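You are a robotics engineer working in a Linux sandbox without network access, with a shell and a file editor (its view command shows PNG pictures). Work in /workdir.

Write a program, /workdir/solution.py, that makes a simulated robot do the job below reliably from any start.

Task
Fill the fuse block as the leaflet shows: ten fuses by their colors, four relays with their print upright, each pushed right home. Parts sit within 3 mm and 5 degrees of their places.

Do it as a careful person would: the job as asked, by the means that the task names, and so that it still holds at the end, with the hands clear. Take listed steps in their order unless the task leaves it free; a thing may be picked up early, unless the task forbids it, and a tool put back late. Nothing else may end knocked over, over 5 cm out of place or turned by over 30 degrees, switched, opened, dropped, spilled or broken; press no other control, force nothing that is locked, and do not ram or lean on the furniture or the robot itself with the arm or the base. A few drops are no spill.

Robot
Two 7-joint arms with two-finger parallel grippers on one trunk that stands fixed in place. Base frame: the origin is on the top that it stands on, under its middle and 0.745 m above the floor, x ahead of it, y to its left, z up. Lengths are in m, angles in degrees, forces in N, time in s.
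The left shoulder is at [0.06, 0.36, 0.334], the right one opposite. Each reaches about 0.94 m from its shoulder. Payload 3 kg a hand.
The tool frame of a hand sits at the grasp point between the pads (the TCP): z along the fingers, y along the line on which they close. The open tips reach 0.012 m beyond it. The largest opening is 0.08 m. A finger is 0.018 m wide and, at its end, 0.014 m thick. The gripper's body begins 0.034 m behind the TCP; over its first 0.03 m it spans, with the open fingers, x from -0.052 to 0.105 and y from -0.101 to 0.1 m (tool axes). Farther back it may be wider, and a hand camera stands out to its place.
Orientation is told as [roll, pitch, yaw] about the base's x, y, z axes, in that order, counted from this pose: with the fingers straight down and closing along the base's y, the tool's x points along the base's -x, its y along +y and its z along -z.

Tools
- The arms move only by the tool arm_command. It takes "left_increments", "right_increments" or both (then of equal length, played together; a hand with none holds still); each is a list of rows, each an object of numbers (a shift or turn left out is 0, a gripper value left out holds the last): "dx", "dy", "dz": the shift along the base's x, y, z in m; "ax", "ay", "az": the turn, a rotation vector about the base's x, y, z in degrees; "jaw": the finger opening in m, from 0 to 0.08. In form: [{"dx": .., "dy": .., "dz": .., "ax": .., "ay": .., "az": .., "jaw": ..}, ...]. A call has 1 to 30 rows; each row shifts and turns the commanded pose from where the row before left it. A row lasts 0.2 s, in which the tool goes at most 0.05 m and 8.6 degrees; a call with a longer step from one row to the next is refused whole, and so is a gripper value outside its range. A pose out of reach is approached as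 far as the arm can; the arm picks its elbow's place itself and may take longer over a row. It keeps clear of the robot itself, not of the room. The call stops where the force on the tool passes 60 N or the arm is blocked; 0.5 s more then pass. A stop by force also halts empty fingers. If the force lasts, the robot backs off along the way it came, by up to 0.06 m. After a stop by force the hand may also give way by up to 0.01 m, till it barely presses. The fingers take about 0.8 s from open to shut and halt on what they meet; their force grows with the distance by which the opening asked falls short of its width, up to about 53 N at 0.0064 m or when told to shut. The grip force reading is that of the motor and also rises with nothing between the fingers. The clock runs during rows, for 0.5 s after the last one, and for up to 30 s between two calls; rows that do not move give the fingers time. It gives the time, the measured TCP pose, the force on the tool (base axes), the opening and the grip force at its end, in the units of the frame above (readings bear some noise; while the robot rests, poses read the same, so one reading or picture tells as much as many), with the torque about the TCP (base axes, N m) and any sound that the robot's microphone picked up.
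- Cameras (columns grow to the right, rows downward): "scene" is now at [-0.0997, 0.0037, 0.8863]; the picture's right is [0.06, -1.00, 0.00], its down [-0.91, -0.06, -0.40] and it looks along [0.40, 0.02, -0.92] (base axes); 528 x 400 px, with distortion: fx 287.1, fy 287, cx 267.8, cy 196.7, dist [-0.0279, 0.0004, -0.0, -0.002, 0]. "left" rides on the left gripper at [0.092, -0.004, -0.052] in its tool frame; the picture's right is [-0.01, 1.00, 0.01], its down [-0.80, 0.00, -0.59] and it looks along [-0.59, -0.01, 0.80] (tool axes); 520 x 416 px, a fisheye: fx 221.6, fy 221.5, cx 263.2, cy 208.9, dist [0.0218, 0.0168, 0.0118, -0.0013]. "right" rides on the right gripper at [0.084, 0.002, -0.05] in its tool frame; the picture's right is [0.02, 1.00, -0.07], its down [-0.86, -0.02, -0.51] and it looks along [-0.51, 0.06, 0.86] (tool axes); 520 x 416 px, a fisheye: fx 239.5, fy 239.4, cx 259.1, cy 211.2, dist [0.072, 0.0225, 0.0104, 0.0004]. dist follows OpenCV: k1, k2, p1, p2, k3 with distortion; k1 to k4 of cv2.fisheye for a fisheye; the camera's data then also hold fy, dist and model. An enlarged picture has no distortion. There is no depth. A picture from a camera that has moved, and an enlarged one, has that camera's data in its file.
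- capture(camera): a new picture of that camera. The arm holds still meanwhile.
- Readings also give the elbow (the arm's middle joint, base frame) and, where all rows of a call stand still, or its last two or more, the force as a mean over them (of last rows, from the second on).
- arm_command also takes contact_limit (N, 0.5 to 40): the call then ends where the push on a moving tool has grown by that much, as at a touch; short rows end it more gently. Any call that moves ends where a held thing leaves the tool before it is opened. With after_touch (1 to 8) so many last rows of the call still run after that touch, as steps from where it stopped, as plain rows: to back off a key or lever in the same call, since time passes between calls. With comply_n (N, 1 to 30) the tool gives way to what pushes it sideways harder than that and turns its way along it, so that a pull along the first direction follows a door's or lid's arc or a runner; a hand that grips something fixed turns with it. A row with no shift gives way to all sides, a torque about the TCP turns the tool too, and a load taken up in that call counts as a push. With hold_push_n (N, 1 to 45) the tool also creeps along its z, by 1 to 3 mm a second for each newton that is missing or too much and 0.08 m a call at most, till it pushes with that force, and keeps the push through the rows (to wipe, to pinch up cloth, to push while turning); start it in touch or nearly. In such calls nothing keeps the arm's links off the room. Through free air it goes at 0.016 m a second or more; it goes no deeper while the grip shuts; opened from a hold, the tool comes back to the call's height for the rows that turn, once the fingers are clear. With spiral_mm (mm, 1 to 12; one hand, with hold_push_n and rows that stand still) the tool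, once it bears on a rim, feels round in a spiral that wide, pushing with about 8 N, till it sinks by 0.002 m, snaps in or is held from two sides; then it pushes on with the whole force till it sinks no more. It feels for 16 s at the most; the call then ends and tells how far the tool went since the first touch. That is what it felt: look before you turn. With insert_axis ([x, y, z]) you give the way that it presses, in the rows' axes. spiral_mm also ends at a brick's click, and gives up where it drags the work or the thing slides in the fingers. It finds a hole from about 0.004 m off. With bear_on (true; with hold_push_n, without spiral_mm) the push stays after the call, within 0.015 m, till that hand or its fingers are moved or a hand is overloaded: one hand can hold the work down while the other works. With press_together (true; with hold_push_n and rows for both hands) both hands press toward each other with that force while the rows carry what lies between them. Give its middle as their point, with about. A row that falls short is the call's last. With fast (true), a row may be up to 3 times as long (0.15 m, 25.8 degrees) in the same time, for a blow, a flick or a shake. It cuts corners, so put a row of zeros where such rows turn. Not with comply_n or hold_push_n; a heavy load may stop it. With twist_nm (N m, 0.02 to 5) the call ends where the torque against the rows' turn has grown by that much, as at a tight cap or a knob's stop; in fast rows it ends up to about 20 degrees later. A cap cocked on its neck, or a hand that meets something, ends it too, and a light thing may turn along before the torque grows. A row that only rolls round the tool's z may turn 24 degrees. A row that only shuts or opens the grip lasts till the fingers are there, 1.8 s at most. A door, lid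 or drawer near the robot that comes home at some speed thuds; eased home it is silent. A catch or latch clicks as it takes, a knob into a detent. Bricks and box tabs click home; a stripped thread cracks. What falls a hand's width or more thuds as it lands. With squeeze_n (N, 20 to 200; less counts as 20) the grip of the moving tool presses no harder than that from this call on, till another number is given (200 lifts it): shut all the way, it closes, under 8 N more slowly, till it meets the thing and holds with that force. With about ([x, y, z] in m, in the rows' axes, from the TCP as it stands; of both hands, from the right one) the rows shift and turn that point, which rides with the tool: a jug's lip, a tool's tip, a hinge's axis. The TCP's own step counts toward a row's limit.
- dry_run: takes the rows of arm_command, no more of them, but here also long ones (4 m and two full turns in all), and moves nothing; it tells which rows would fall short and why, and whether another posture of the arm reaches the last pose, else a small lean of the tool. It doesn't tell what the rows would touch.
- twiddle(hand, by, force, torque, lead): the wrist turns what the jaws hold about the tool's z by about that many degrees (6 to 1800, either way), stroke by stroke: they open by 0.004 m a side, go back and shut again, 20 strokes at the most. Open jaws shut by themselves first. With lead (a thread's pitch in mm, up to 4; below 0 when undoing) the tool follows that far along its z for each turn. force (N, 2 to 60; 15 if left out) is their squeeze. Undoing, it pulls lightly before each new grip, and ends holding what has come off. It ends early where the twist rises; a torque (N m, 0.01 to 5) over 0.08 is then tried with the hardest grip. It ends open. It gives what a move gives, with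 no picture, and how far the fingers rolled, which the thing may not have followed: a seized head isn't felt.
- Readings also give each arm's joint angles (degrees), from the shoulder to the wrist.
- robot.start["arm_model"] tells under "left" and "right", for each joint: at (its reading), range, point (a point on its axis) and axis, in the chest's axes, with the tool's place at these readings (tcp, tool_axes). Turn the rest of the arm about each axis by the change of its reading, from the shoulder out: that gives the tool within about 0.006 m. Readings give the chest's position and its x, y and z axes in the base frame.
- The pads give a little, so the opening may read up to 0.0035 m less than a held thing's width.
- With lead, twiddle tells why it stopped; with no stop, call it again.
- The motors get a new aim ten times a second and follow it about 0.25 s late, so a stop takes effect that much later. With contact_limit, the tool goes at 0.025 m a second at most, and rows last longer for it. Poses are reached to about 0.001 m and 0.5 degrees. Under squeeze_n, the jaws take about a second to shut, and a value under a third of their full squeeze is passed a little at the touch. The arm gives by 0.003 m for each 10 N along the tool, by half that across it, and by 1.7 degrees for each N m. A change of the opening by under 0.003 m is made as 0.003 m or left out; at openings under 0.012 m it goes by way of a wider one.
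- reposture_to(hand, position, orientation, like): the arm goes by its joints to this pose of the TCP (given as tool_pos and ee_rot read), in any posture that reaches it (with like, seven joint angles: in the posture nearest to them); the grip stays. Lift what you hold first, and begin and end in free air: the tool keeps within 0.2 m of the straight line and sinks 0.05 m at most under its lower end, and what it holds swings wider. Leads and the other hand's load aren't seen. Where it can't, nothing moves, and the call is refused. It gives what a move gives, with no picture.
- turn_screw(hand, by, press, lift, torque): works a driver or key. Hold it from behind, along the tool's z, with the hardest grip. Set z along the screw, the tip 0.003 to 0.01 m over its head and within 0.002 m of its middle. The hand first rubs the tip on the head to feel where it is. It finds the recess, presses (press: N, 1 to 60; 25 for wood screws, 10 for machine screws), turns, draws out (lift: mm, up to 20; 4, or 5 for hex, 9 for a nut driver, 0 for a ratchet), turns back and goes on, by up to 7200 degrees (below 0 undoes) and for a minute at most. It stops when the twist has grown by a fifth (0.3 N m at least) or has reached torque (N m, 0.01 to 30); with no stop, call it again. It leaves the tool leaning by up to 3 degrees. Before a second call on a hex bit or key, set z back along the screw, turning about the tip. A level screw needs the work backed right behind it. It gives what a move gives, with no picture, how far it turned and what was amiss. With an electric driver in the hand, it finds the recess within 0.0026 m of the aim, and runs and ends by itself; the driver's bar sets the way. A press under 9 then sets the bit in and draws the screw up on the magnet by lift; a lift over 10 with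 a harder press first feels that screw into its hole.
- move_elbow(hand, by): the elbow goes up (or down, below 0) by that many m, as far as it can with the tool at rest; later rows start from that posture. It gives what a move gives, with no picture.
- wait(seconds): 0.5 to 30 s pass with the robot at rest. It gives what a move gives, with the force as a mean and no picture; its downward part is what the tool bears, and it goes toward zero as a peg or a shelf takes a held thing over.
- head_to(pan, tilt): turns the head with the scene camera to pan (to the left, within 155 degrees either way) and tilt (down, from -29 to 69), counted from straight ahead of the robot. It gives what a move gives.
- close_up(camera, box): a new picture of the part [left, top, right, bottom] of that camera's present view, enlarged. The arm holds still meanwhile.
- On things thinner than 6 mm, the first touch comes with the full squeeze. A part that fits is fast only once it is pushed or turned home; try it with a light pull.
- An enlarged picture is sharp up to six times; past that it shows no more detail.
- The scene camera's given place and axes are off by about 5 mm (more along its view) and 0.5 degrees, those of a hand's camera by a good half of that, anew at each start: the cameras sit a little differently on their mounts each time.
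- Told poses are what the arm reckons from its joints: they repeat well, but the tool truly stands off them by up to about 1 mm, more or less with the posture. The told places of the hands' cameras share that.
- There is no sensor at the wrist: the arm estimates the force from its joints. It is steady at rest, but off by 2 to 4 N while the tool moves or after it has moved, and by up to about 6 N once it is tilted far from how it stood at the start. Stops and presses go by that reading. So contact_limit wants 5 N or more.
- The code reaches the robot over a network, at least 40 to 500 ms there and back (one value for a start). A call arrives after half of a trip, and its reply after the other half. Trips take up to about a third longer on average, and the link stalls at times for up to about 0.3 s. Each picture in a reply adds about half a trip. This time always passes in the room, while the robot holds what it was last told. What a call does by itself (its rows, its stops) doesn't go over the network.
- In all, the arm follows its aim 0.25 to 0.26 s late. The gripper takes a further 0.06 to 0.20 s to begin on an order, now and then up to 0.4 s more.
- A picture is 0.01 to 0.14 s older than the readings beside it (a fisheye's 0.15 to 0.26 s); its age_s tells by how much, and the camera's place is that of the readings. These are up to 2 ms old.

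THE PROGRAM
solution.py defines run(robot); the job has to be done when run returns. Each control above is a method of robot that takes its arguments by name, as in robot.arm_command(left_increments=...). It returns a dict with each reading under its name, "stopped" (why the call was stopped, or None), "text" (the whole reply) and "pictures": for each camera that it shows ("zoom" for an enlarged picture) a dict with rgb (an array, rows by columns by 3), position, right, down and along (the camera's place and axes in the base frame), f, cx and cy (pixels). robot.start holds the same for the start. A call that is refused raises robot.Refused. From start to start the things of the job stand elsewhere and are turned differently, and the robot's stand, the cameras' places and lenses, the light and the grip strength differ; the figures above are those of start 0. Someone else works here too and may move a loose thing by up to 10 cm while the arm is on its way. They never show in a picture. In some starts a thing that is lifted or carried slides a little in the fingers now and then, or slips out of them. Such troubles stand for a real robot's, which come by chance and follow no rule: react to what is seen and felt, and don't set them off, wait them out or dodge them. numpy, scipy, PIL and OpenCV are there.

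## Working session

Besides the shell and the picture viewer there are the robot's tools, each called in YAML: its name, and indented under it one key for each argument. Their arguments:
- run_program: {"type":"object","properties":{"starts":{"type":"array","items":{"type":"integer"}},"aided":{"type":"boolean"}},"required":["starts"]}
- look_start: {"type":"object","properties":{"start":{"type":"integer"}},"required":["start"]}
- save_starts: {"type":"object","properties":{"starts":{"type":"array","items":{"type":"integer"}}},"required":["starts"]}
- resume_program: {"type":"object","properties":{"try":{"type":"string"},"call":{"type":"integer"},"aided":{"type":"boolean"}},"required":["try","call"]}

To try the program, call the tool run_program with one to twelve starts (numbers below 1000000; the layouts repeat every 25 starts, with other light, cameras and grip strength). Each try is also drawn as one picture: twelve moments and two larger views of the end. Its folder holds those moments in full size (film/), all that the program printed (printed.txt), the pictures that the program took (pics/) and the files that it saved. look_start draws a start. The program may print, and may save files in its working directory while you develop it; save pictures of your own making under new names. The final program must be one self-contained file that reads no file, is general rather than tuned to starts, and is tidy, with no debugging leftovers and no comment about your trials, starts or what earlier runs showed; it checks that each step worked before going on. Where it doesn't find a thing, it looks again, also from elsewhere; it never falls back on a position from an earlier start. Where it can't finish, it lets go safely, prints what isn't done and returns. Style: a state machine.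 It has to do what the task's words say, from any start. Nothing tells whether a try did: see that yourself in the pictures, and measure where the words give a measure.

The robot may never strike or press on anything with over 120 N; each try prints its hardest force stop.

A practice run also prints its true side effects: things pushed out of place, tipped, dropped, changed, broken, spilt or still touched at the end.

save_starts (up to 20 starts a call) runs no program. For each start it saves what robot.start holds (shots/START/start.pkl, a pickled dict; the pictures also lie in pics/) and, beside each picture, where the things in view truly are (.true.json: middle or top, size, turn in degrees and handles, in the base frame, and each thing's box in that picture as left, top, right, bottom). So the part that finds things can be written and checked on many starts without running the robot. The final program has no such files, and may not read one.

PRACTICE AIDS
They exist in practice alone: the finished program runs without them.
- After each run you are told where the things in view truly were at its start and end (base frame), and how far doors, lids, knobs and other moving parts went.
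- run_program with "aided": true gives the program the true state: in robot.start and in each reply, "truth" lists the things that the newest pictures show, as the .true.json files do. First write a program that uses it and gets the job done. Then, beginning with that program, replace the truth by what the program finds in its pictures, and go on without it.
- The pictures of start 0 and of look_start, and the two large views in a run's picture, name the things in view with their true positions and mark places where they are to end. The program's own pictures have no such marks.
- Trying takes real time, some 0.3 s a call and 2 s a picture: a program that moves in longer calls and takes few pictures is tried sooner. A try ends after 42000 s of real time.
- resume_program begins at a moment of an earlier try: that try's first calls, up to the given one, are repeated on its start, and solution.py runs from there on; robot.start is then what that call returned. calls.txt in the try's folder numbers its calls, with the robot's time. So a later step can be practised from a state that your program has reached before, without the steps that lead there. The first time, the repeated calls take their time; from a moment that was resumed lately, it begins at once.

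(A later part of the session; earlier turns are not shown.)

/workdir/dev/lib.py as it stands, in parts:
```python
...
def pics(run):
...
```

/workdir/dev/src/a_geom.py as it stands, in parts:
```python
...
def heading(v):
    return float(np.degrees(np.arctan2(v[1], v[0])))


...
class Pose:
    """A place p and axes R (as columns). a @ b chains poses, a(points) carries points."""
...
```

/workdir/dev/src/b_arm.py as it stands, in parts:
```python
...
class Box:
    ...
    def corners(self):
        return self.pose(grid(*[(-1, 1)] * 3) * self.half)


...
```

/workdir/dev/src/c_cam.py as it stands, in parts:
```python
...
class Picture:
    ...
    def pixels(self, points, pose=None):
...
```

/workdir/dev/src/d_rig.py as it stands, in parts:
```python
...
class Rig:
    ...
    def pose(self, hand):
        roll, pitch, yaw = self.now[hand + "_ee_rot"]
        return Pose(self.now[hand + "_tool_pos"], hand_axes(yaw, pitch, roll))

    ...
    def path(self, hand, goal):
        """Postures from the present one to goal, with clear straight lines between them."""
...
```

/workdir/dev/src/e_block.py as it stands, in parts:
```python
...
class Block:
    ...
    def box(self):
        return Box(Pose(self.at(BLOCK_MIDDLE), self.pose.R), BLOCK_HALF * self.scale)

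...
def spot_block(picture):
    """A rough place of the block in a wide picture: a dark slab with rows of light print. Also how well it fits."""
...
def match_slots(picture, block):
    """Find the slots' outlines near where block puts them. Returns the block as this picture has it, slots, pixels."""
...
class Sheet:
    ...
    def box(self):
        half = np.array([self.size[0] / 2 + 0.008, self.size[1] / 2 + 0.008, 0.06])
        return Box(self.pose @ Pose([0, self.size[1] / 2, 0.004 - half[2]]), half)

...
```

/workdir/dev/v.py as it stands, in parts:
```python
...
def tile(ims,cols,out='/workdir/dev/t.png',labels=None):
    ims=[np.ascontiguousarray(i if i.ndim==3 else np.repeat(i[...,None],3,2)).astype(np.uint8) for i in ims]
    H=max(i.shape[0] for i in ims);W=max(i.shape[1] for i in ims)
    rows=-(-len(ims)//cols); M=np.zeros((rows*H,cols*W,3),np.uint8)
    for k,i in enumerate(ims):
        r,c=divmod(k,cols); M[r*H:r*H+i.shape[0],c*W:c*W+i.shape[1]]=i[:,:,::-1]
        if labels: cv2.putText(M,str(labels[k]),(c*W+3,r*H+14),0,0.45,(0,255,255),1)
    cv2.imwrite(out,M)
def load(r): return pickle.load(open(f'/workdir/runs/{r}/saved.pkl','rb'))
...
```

```bash
cd /workdir/dev; cat devlog.py x_survey.py lib.py v.py; cat ../runs/011_start1/log.txt | cut -c1-300 | head -90
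```

```text
# ---- DEV ONLY
import pickle, time, traceback
_lf = []
def log(*a):
    with open('log.txt', 'a') as f: print(*a, file=f)
def _extra(o): return [l for l in o['text'].split('\n') if not l.startswith(('left_','right_','left joints','right joints','chest','head','time'))] or ''
_call = Rig.call
_n = [0]
SAVED = {}
def _logged(self, name, **k):
    t0 = time.time()
    try: o = _call(self, name, **k)
    except Trouble as e:
        log('   REFUSED', name, e, {a: np.round(b, 3).tolist() for a, b in k.items() if a in ('position', 'orientation', 'like', 'box')}); raise
    _n[0] += 1
    h = k.get('hand') or k.get('camera') or ('left' if 'left_increments' in k else 'right')
    if name in ('capture', 'close_up'):
        pic = list(o['pictures'].values())[0]
        pickle.dump(dict(pic=pic, hand=h, now={a: b for a, b in self.now.items() if a not in ('pictures', 'truth', 'arm_model')}, truth=o.get('truth'),
                         err={a: (m.error.p, m.error.R) for a, m in self.mount.items()}), open('p%04d.pkl' % _n[0], 'wb'))
        log('   #%d' % _n[0], name, h, k.get('box', ''))
    elif name == 'dry_run': log('   #%d dry' % _n[0], o['text'])
    else:
        log('   #%d %.1f' % (_n[0], o['time_s']), name[:5], h[0], o[h+'_tool_pos'], o[h+'_ee_rot'], o[h+'_opening'], o[h+'_ft_force'], [int(x) for x in o[h+'_joint angles']],
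            'dq %.0f' % abs(np.array(k['like'])-o[h+'_joint angles']).max() if 'like' in k else '', _extra(o))
    return o
Rig.call = _logged
def run(robot):
    rig=Rig(robot)
    pickle.dump(robot.start,open('start.pkl','wb'))
    for h in HANDS:
        p=rig.pose(h); rig.slide(h,p.shifted(UP*(0.38-p.p[2])))
    rig.obstacles.append(Box(Pose([0.85,0,0.14]),np.array([0.37,1.5,0.16])))
    rig.floor=0.2
    ahead=[]
    for h in HANDS:
        rig.park(OTHER[h])
        rig.travel(h,Pose([0.4,SIDE[h]*0.2,0.42],hand_axes(0,-25))); ahead.append(rig.capture(h))
    eye=np.array([0.38,-0.25,0.45]); rig.view('right',eye,eye-UP,0)
    sc,block=spot_block(rig.capture('right'))
    pic=rig.zoom('right',block.box.corners()); block,sl,px=match_slots(pic,block); log('BLOCK',sc,len(sl))
    sheets=spot_sheets(ahead,-0.005); log('SHEETS',[(s.pose.p,s.score) for s in sheets])
    rig.obstacles=TRUNK+[s.box for s in sheets]; rig.floor=0.1
    seen=[]; marks={'survey':[],'leaf':[],'cal':[]}
    for h in ('right','left'):
        c=block.at([0,0.028,0])
        for yaw,tilt in ((-50,25),(10,5),(80,25),(150,15)):
            yaw*=-SIDE[h]
            try: rig.view(h,c+turn(UP,yaw)@turn(EY,-tilt)@UP*0.23,c,yaw)
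            except Trouble as e: log('TROUBLE',e); continue
            pic=rig.zoom(h,block.at(SLOT_MIDDLES*1.15)); marks['cal'].append(_n[0]); _,sl,px=match_slots(pic,block); log('SLOTS',len(sl))
            if len(sl)>=12: seen.append((pic,sl,px))
        block,mis=calibrate(seen,block,list(rig.mount.values())); log('CAL',block.pose.p,block.scale,mis,[(m.error.p,rotvec(m.error.R)) for m in rig.mount.values()])
        for k,dy in enumerate((-0.27,-0.09,0.09,0.27,0.45)):
            y=block.pose.p[1]+dy
            if (y<-0.05)!=(h=='right'): continue
            x=(0.42,0.27)[k%2]
            rig.view(h,np.array([x,y,0.45]),np.array([max(x,0.36),y,0]),0)
            rig.capture(h); marks['survey'].append(_n[0])
            for x in (0.21,0.41): rig.zoom(h,np.array([x,y,0])+0.19*np.array([0.9*EX,-0.9*EX,EY,-EY])); marks['survey'].append(_n[0])
        s=min(sheets,key=lambda s:s.pose.p[1])
        if (s.pose.p[1]<0)==(h=='right'):
            c=s.part(0,0,1,1).mean(0); rig.view(h,c+0.36*unit(s.pose.R[:,2]+0.3*UP),c,heading(s.pose.R[:,0])+90)
            rig.zoom(h,s.part(0,0,1,1)); marks['leaf'].append(_n[0]); rig.zoom(h,s.part(.62,.66,1.03,1.03)); marks['leaf'].append(_n[0])
        rig.park(h)
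    pickle.dump(dict(marks=marks,block=(block.pose.p,block.pose.R,block.scale),sheets=[(s.pose.p,s.pose.R,s.size,s.score) for s in sheets]),open('world.pkl','wb'))
    rig.capture('left')
from v import *
import time,sys
for _f in sorted(glob.glob('/workdir/dev/src/*.py')): exec(compile(open(_f).read(),_f,'exec'))
np.set_printoptions(precision=4,suppress=True,linewidth=200)
class M0:
    def __init__(s): s.error=Pose()
def pics(run):
    R=recs(run); ms={h:M0() for h in HANDS}
    for h in HANDS: ms[h].error=Pose(*R[-1]['err'][h])
    out=[]
    for r,f in zip(R,sorted(glob.glob(f'/workdir/runs/{run}/p[0-9]*.pkl'))):
        p=Picture(r['pic'],ms[r['hand']]); p.rec=r; p.n=int(f[-8:-4]); out.append(p)
        h=r['hand']; ro,pi,ya=r['now'][h+'_ee_rot']; p.tool=Pose(r['now'][h+'_tool_pos'],hand_axes(ya,pi,ro)); p.opening=r['now'][h+'_opening']
    return out,ms
import pickle,cv2,numpy as np
def tile(ims,cols,out='/workdir/dev/t.png',labels=None):
    ims=[np.ascontiguousarray(i if i.ndim==3 else np.repeat(i[...,None],3,2)).astype(np.uint8) for i in ims]
    H=max(i.shape[0] for i in ims);W=max(i.shape[1] for i in ims)
    rows=-(-len(ims)//cols); M=np.zeros((rows*H,cols*W,3),np.uint8)
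    for k,i in enumerate(ims):
        r,c=divmod(k,cols); M[r*H:r*H+i.shape[0],c*W:c*W+i.shape[1]]=i[:,:,::-1]
        if labels: cv2.putText(M,str(labels[k]),(c*W+3,r*H+14),0,0.45,(0,255,255),1)
    cv2.imwrite(out,M)
def load(r): return pickle.load(open(f'/workdir/runs/{r}/saved.pkl','rb'))
import glob
def recs(r): return [pickle.load(open(f,'rb')) for f in sorted(glob.glob(f'/workdir/runs/{r}/p[0-9]*.pkl'))]
   #1 1.0 arm_c l [0.5565, -0.0366, 0.3796] [0.0, 0.0, 0.1] 0.08 [1.8, 2.5, -1.7] [30, 14, 9, 93, -2, 72, 40]  
   #2 2.2 arm_c r [0.3274, -0.4809, 0.3798] [0.0, -0.1, 0.1] 0.08 [0.8, 0.2, 0.8] [5, -54, -23, 153, -18, 79, -5]  
   #3 4.2 repos r [0.3001, -0.6206, 0.3602] [0.0, 0.1, 0.1] 0.08 [0.2, 0.3, 1.0] [-33, -37, -11, 148, -7, 68, -40] dq 0 
   #4 6.8 repos l [0.3999, 0.2003, 0.4203] [-0.1, -25.1, 0.2] 0.08 [2.6, 0.4, -0.7] [28, -47, 1, 153, -14, 51, 35] dq 2 
   #5 capture left 
   #6 9.7 repos l [0.2997, 0.6204, 0.3598] [0.0, -0.3, -0.1] 0.08 [0.8, -0.2, -2.5] [-37, -36, -8, 148, -5, 67, -42] dq 1 
   #7 12.1 repos r [0.4002, -0.2, 0.4197] [-0.1, -24.9, 0.0] 0.08 [-1.3, 1.8, 2.7] [13, -48, 13, 154, 0, 50, 25] dq 0 
   #8 capture right 
   #9 14.3 repos r [0.4208, -0.2527, 0.3578] [-2.1, 36.2, -5.2] 0.08 [1.0, 0.6, 1.9] [9, -7, 1, 122, 8, 101, 15] dq 2 
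   #10 capture right 
   #11 close_up right [112, 172, 219, 242]
BLOCK 0.7850335240364075 36
SHEETS [(array([ 0.52439754, -0.5081608 , -0.005     ]), np.float64(0.9639206365928862)), (array([ 0.51694884,  0.17824825, -0.005     ]), np.float64(0.8854668872205806)), (array([ 0.41008442,  0.68423106, -0.005     ]), np.float64(0.5953645984474628))]
   #12 22.8 repos r [0.3647, -0.4379, 0.1771] [0.5, 11.4, -54.3] 0.08 [1.0, -0.7, 0.7] [-18, -20, 1, 164, 11, 45, 28] dq 1 
   #13 close_up right [185, 109, 331, 276]
SLOTS 36
   #14 25.4 repos r [0.4097, -0.4498, 0.1762] [-1.5, 31.2, 5.4] 0.08 [0.4, 0.5, 2.0] [-13, 0, 3, 141, -10, 68, -9] dq 1 
   #15 close_up right [164, 173, 343, 251]
SLOTS 36
   #16 28.5 repos r [0.3797, -0.4729, 0.1771] [0.2, 11.2, 75.9] 0.08 [1.5, 0.0, 0.3] [-1, -20, -17, 165, -29, 37, -69] dq 1 
   #17 close_up right [186, 104, 297, 277]
SLOTS 34
   #18 32.0 repos r [0.4191, -0.462, 0.1953] [2.8, 8.3, 147.5] 0.08 [-0.3, 0.2, 2.0] [-6, -19, -10, 164, -17, 28, -148] dq 2 
   #19 close_up right [176, 137, 337, 262]
SLOTS 34
CAL [ 0.35258013 -0.46370108  0.02816736] 0.9437061502291167 0.0001585039794751027 [(array([-1.57779181e-24, -2.86975823e-23,  9.54220073e-23]), array([-6.23903237e-21, -1.05249227e-20,  4.32516389e-21])), (array([-0.00317299,  0.00127759,  0.00048683]), array([ 0.38069313, -0.09266883,  0.10621548]
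   #20 36.5 repos r [0.4606, -0.7362, 0.3576] [-2.1, 36.4, -5.2] 0.08 [-0.2, -0.8, 0.4] [-36, 18, 1, 88, -20, 103, -29] dq 0 
   #21 capture right 
   #22 close_up right [174, 61, 331, 193]
   #23 close_up right [171, 132, 335, 281]
   #24 39.3 repos r [0.3281, -0.556, 0.3676] [-1.0, 24.8, -4.6] 0.08 [0.8, 0.2, -1.1] [-28, -25, 0, 137, -11, 90, -22] dq 0 
   #25 capture right 
   #26 close_up right [169, 67, 337, 218]
   #27 close_up right [174, 155, 332, 293]
   #28 41.5 repos r [0.4612, -0.3759, 0.3579] [-2.3, 36.0, -5.1] 0.08 [0.1, -1.5, 2.6] [-6, -2, 3, 116, 0, 102, 2] dq 1 
   #29 capture right 
   #30 close_up right [175, 60, 332, 192]
   #31 close_up right [172, 131, 336, 279]
   #32 43.7 repos r [0.3286, -0.1962, 0.3676] [-1.2, 24.8, -4.5] 0.08 [-1.1, 1.9, 1.9] [23, -28, 0, 139, 10, 91, 26] dq 1 
   #33 capture right 
   #34 close_up right [170, 67, 337, 218]
   #35 close_up right [175, 155, 332, 293]
   #36 46.3 repos r [0.4307, -0.4946, 0.336] [2.1, -10.7, -14.3] 0.08 [1.8, 1.4, 0.5] [-14, -33, -6, 153, 0, 49, -6] dq 1 
   #37 close_up right [140, 141, 366, 291]
   #38 close_up right [143, 135, 228, 187]
   #39 48.3 repos r [0.2998, -0.6197, 0.3598] [0.2, -0.4, 0.1] 0.08 [0.2, 0.7, 0.6] [-33, -37, -12, 148, -7, 67, -40] dq 0 
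   #40 50.7 repos l [0.6757, 0.3408, 0.3631] [-10.9, -1.6, 27.9] 0.08 [0.9, -0.4, -0.2] [9, 7, -11, 106, 11, 60, 21] dq 12 ['stops so far: 1, the hardest at 149 N', 'stopped (left hand): the force on the tool passed its limit at 149 N (the readings are from after the stop); the commanded pose is now
TROUBLE the left arm stopped on its way: stopped (left hand): the force on the tool passed its limit at 149 N (the readings are from after the stop); the commanded pose is now the measured one
   #41 51.8 repos l [0.6786, 0.3285, 0.3622] [-12.0, -2.9, 28.0] 0.08 [0.6, -0.6, -1.1] [10, 6, -10, 107, 12, 57, 22] dq 28 ['stops so far: 2, the hardest at 149 N', 'stopped (left hand): the force on the tool passed its limit at 73 N (the readings are from after the stop); the commanded pose is now
TROUBLE the left arm stopped on its way: stopped (left hand): the force on the tool passed its limit at 73 N (the readings are from after the stop); the commanded pose is now the measured one
   #42 53.0 repos l [0.6799, 0.3146, 0.3596] [-11.2, -3.9, 25.7] 0.08 [1.1, 0.6, -0.5] [11, 7, -9, 107, 11, 56, 21] dq 25 ['stops so far: 3, the hardest at 149 N', 'stopped (left hand): the force on the tool passed its limit at 60 N (the readings are from after the stop); the commanded pose is now t
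TROUBLE the left arm stopped on its way: stopped (left hand): the force on the tool passed its limit at 60 N (the readings are from after the stop); the commanded pose is now the measured one
   #43 54.2 repos l [0.6846, 0.29, 0.3593] [-10.9, -6.7, 19.7] 0.08 [-0.7, 1.1, -0.6] [12, 7, -8, 108, 10, 54, 18] dq 32 ['stops so far: 4, the hardest at 149 N', 'stopped (left hand): the force on the tool passed its limit at 60 N (the readings are from after the stop); the commanded pose is now th
TROUBLE the left arm stopped on its way: stopped (left hand): the force on the tool passed its limit at 60 N (the readings are from after the stop); the commanded pose is now the measured one
CAL [ 0.35258001 -0.46370112  0.02816734] 0.943709837485041 0.00015850842737873176 [(array([-6.97930889e-22,  1.03844228e-22,  1.56339311e-22]), array([-1.54752584e-20, -2.27368896e-21,  5.40503995e-22])), (array([-0.00317298,  0.00127751,  0.00048592]), array([ 0.38067276, -0.09267362,  0.10622027]
   #44 56.1 repos l [0.4736, -0.0138, 0.3562] [-2.1, 30.1, 1.6] 0.08 [0.8, 0.7, -0.6] [27, 15, 8, 94, 17, 93, 35] dq 2 ['stops so far: 4, the hardest at 149 N']
   #45 capture left 
   #46 close_up left [164, 59, 331, 198]
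   #47 close_up left [160, 133, 335, 292]
   #48 59.2 repos l [0.5149, 0.3795, 0.3818] [-6.2, 11.2, 2.8] 0.08 [0.5, 1.0, -0.5] [-4, -10, 0, 121, 5, 80, -2] dq 1 ['stops so far: 4, the hardest at 149 N']
   #49 61.0 repos l [0.2997, 0.6192, 0.36] [0.0, 0.1, 0.1] 0.08 [1.7, 0.3, -0.4] [-38, -36, -8, 148, -5, 67, -42] dq 1 ['stops so far: 4, the hardest at 149 N']
   #50 capture left 
```

```bash
cd /workdir; ls runs/011_start1 runs/011_start1/film | head -70; python3 -c "
import sys; sys.path.insert(0,'dev')
from lib import *
P,ms=pics('011_start1')
tile([p.rgb for p in P if p.n in (5,8,10,45,50,21)],3,labels=[p.n for p in P if p.n in (5,8,10,45,50,21)])
"
```

```text
runs/011_start1:
calls.txt
film
film.png
log.txt
p0005.pkl
p0008.pkl
p0010.pkl
p0011.pkl
p0013.pkl
p0015.pkl
p0017.pkl
p0019.pkl
p0021.pkl
p0022.pkl
p0023.pkl
p0025.pkl
p0026.pkl
p0027.pkl
p0029.pkl
p0030.pkl
p0031.pkl
p0033.pkl
p0034.pkl
p0035.pkl
p0037.pkl
p0038.pkl
p0045.pkl
p0046.pkl
p0047.pkl
p0050.pkl
pics
printed.txt
solution.py
start.pkl
world.pkl

runs/011_start1/film:
00_0s.png
01_7s.png
02_12s.png
03_23s.png
04_28s.png
05_37s.png
06_37s.png
07_42s.png
08_48s.png
09_54s.png
10_59s.png
11_61s.png
```

View /workdir/dev/t.png

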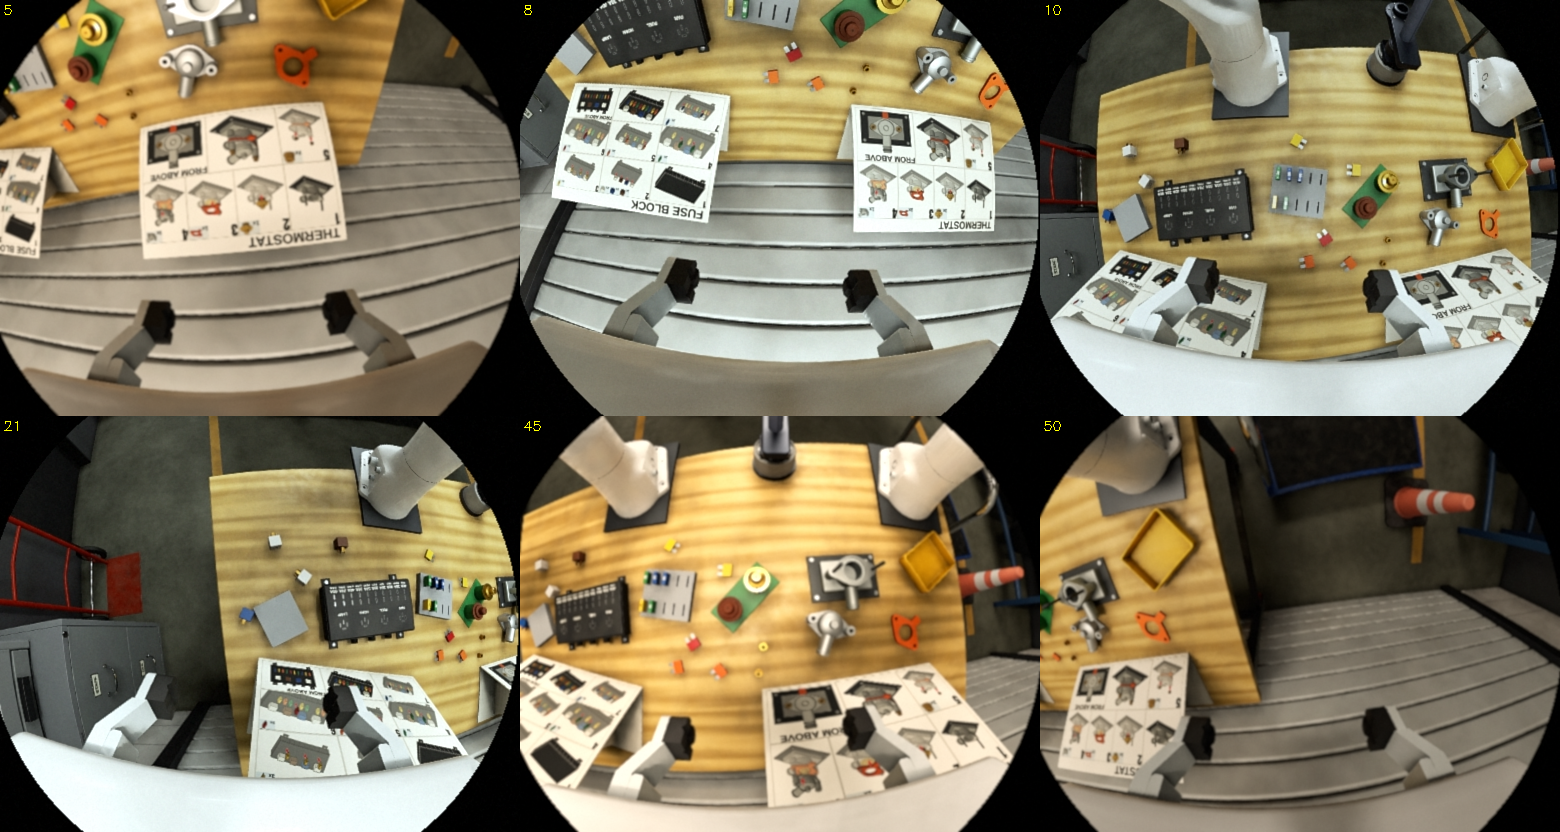

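```bash
cd /workdir; python3 -c "
import sys; sys.path.insert(0,'dev')
from lib import *
ims=[]
for s in range(25):
    st=pickle.load(open(f'shots/{s}/start.pkl','rb'))
    print(s,st['left_tool_pos'],st['right_tool_pos'],st['left_elbow'],st['right_elbow'])
    h='left' if st['left_tool_pos'][0]<st['right_tool_pos'][0] else 'right'
    ims.append(cv2.resize(st['pictures']['scene']['rgb'],(396,300)))
tile(ims,5,labels=list(range(25)))
"
```

```text
0 [0.4818, 0.2947, 0.3125] [0.6769, -0.0767, 0.3497] [0.03, 0.3529, 0.659] [0.2439, -0.2822, 0.592]
1 [0.5569, -0.0365, 0.3477] [0.3279, -0.4808, 0.3097] [0.191, 0.268, 0.6181] [-0.1421, -0.414, 0.5851]
2 [0.5519, -0.0297, 0.3457] [0.0693, -0.7798, 0.2679] [0.1812, 0.2657, 0.6229] [0.0561, -0.346, 0.6599]
3 [0.5373, 0.0879, 0.3339] [0.5033, -0.2456, 0.296] [0.133, 0.3192, 0.65] [0.067, -0.3481, 0.6601]
4 [0.5529, 0.3469, 0.3498] [0.4858, -0.1817, 0.2826] [0.0859, 0.3588, 0.6599] [0.1071, -0.417, 0.6521]
5 [0.5935, 0.299, 0.2571] [0.5495, -0.0944, 0.2887] [0.16, 0.3491, 0.6449] [0.153, -0.3121, 0.643]
6 [0.5687, 0.3525, 0.3141] [0.6031, -0.1529, 0.2683] [0.1122, 0.3599, 0.656] [0.1862, -0.3159, 0.6319]
7 [0.522, 0.2834, 0.339] [0.6096, -0.2327, 0.3214] [0.0629, 0.3541, 0.6611] [0.1588, -0.3389, 0.6451]
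8 [0.488, 0.28, 0.3302] [0.6208, -0.1572, 0.2958] [0.0331, 0.3538, 0.6591] [0.19, -0.317, 0.6312]
9 [0.4735, 0.2523, 0.3108] [0.5265, -0.2679, 0.3117] [0.0301, 0.3529, 0.6591] [0.0791, -0.35, 0.66]
10 [0.6081, 0.287, 0.2589] [0.54, -0.1283, 0.2443] [0.172, 0.3459, 0.6402] [0.1449, -0.2989, 0.6429]
11 [0.6044, 0.1311, 0.2758] [0.4761, -0.3789, 0.2492] [0.1888, 0.3101, 0.63] [0.0529, -0.3581, 0.6611]
12 [0.5728, 0.2366, 0.2508] [0.6285, -0.1935, 0.3172] [0.153, 0.3391, 0.6471] [0.183, -0.3269, 0.6352]
13 [0.4926, 0.2536, 0.3233] [0.6198, -0.135, 0.2599] [0.0459, 0.3551, 0.6599] [0.205, -0.3062, 0.6221]
14 [0.4892, 0.2937, 0.3316] [0.5944, -0.1308, 0.3117] [0.0311, 0.3551, 0.6591] [0.1709, -0.315, 0.638]
15 [0.6146, 0.2546, 0.3215] [0.4867, -0.2444, 0.3434] [0.16, 0.342, 0.645] [0.034, -0.35, 0.6589]
16 [0.5228, 0.2451, 0.2691] [0.5047, -0.2052, 0.2608] [0.099, 0.3457, 0.6581] [0.09, -0.326, 0.657]
17 [0.5358, 0.2508, 0.3274] [0.499, -0.2538, 0.2505] [0.086, 0.3481, 0.6591] [0.0821, -0.338, 0.6591]
18 [0.6502, 0.1936, 0.2811] [0.4588, -0.2967, 0.3459] [0.2121, 0.324, 0.6211] [-0.005, -0.3591, 0.6541]
19 [0.554, 0.1435, 0.3384] [0.493, -0.2463, 0.3074] [0.1269, 0.33, 0.6521] [0.0518, -0.3481, 0.66]
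20 [0.6052, 0.16, 0.3052] [0.512, -0.3753, 0.2605] [0.174, 0.3211, 0.6381] [0.0819, -0.3589, 0.66]
21 [0.5069, 0.39, 0.2849] [0.6414, -0.1653, 0.3375] [0.065, 0.3589, 0.661] [0.196, -0.32, 0.628]
22 [0.6022, -0.0482, 0.2685] [0.3998, -0.5397, 0.2741] [0.2281, 0.229, 0.5821] [0.0141, -0.329, 0.6561]
23 [0.5326, 0.159, 0.2762] [0.5367, -0.2412, 0.2653] [0.125, 0.3311, 0.6529] [0.1139, -0.344, 0.6559]
24 [0.6609, 0.1822, 0.3191] [0.5659, -0.3154, 0.3246] [0.213, 0.321, 0.6201] [0.107, -0.354, 0.657]
```

View /workdir/dev/t.png

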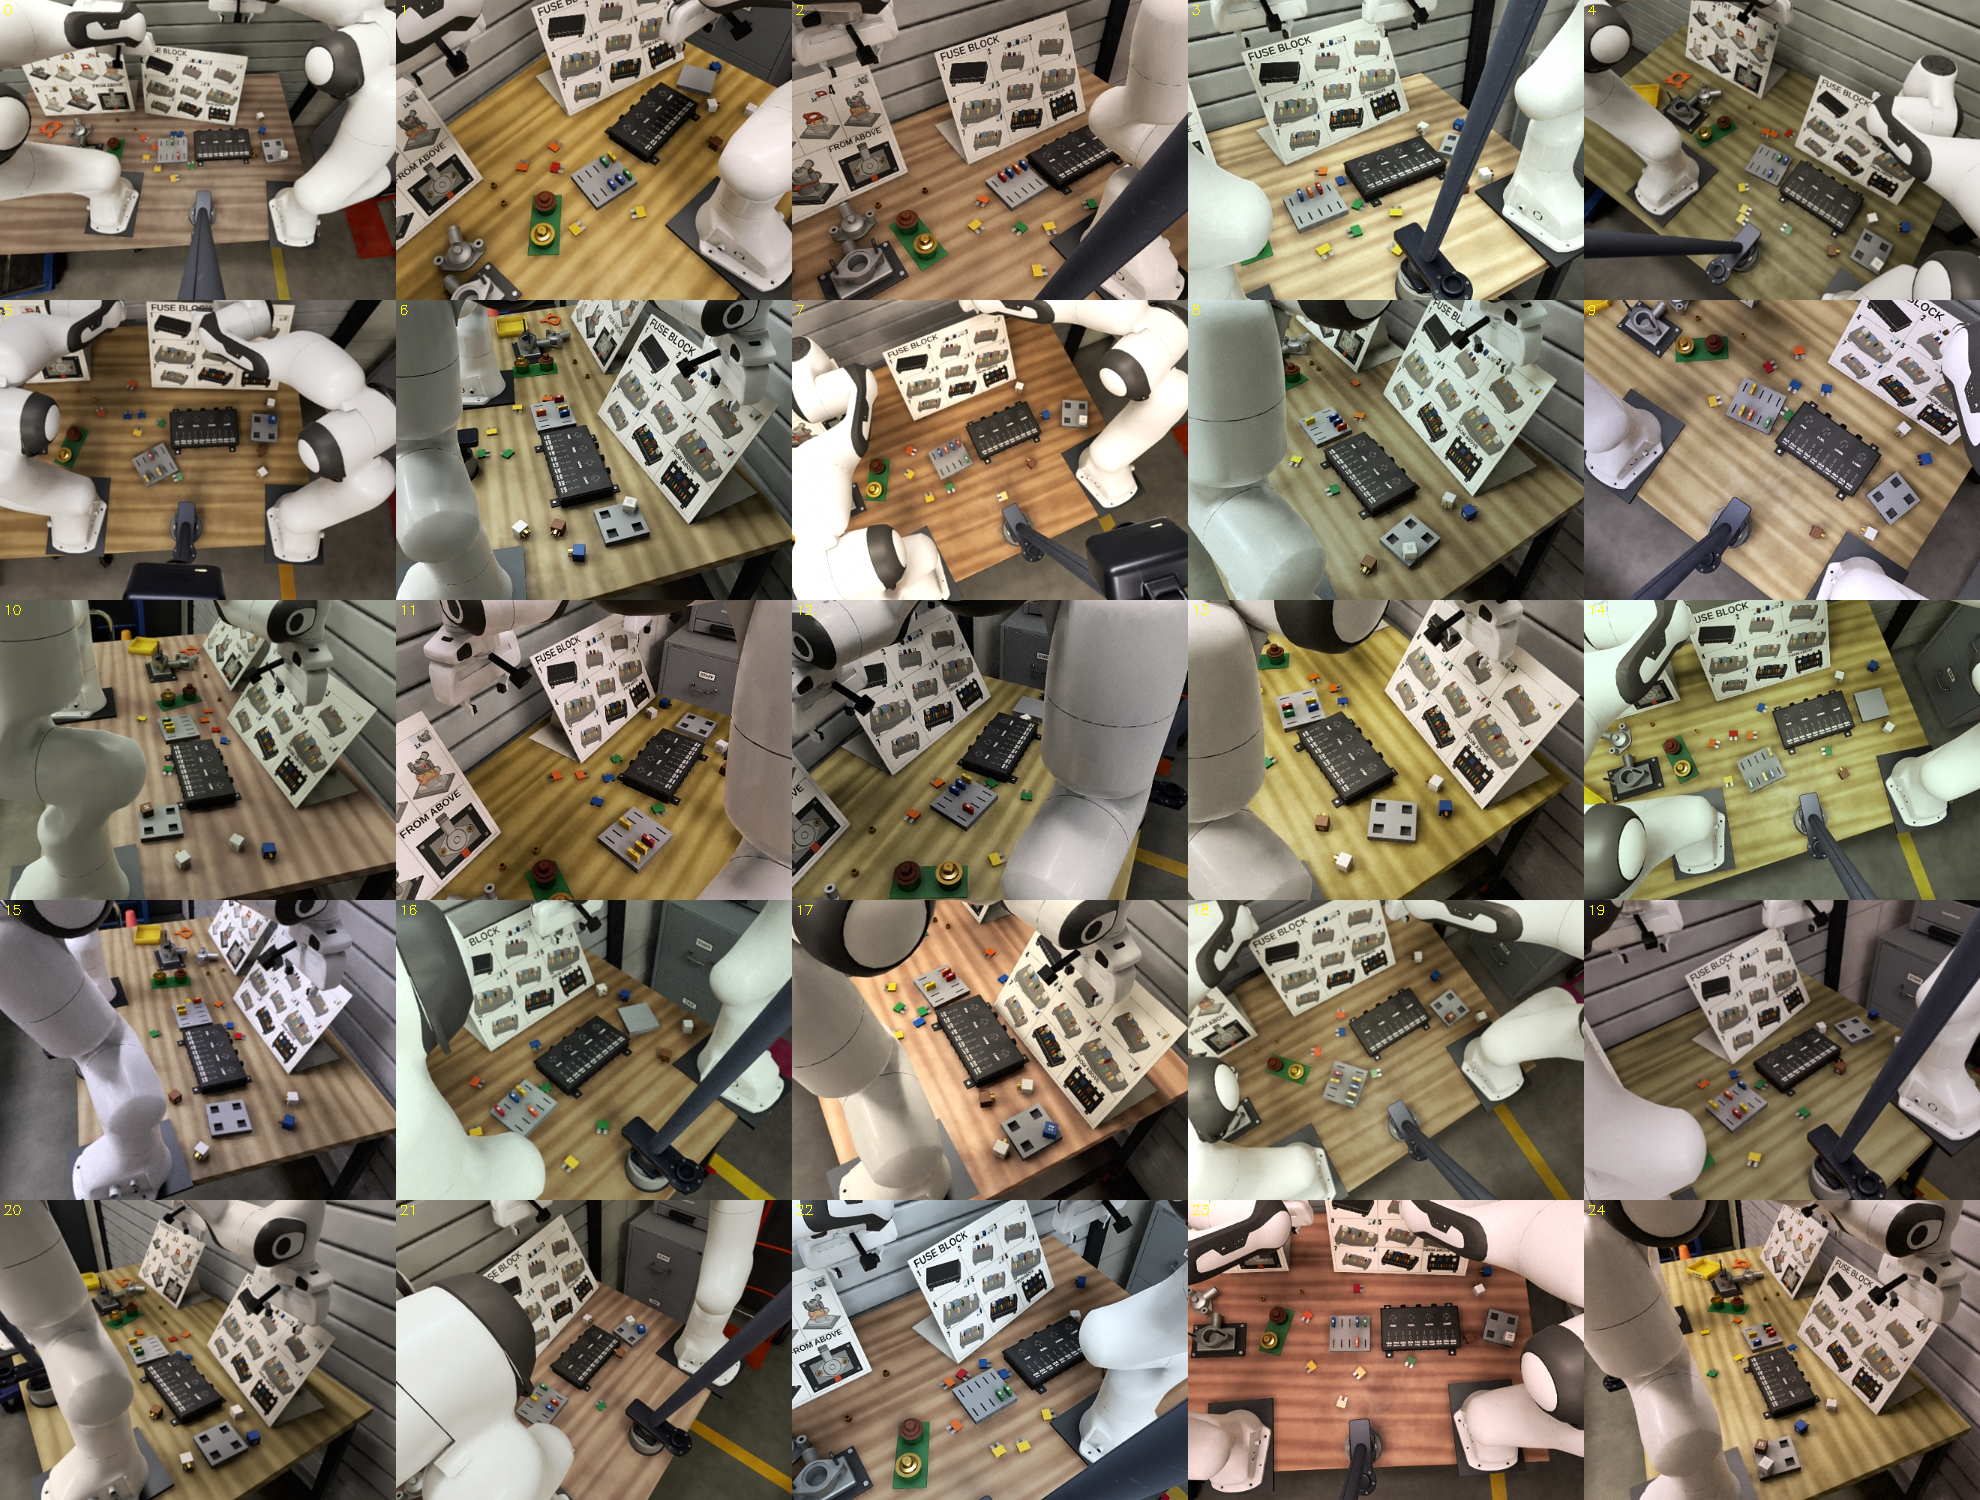

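```bash
cd /workdir
grep -n "BLOCK\|SHEETS\|SLOTS" runs/011_start0/log.txt | cut -c1-250; python3 -c "
import sys; sys.path.insert(0,'dev')
from lib import *
P,ms=pics('011_start0')
for m in ms.values(): m.error=Pose()
print([p.n for p in P])
a,b=P[2],P[3]
t=time.time();sc,bl=spot_block(a);print(sc,bl.pose.p,heading(bl.pose.R[:,1]),bl.scale,time.time()-t)
t=time.time();b2,sl,px=match_slots(b,bl);print(b2.pose.p,b2.scale,len(sl),time.time()-t)
ims=[]
for p in (a,b):
    im=p.rgb.copy()
    for u in p.pixels(bl.box.corners()): cv2.circle(im,tuple(int(v) for v in u),2,(255,0,0),-1)
    ims.append(im)
tile(ims,2)
"
```

```text
13:BLOCK 0.5442203283309937 14
14:SHEETS [(array([ 0.43161662,  0.09149601, -0.005     ]), np.float64(0.9599714718527873)), (array([ 0.43379161,  0.57284461, -0.005     ]), np.float64(0.7581713718275137))]
17:SLOTS 18
20:SLOTS 18
23:SLOTS 16
26:SLOTS 16
40:SLOTS 15
43:SLOTS 16
46:SLOTS 15
49:SLOTS 16
[6, 9, 11, 12, 14, 16, 18, 20, 22, 23, 24, 26, 27, 28, 32, 34, 36, 38, 40, 41, 42, 44, 45, 46, 48, 49, 50, 52, 53, 55]
0.5442203283309937 [ 0.29   -0.0385  0.035 ] 9.000000000000002 0.93 0.7549088001251221
[ 0.2717 -0.0439  0.035 ] 1.02 14 0.6157987117767334
```

View /workdir/dev/t.png

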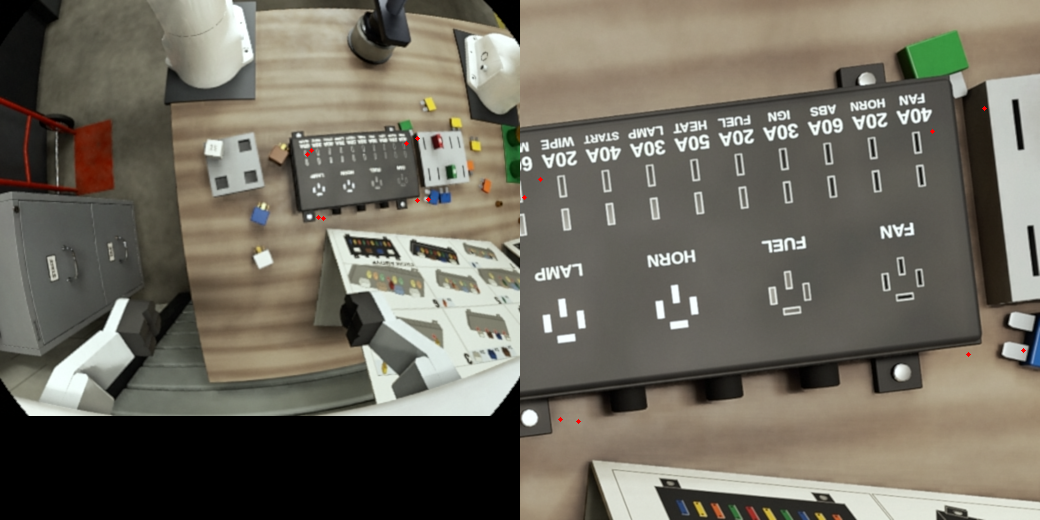

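```bash
cd /workdir; python3 -c "
import sys; sys.path.insert(0,'dev')
from lib import *
ims=[]
for r in ('011_start0','011_start1','011_start17'):
    P,ms=pics(r); w=pickle.load(open(f'runs/{r}/world.pkl','rb'))
    ims+=[p.rgb[::-1,::-1] for p in P if p.n in w['marks']['leaf']]
tile(ims[0::2]+ims[1::2],3)
"
```

```text
(no output)
```

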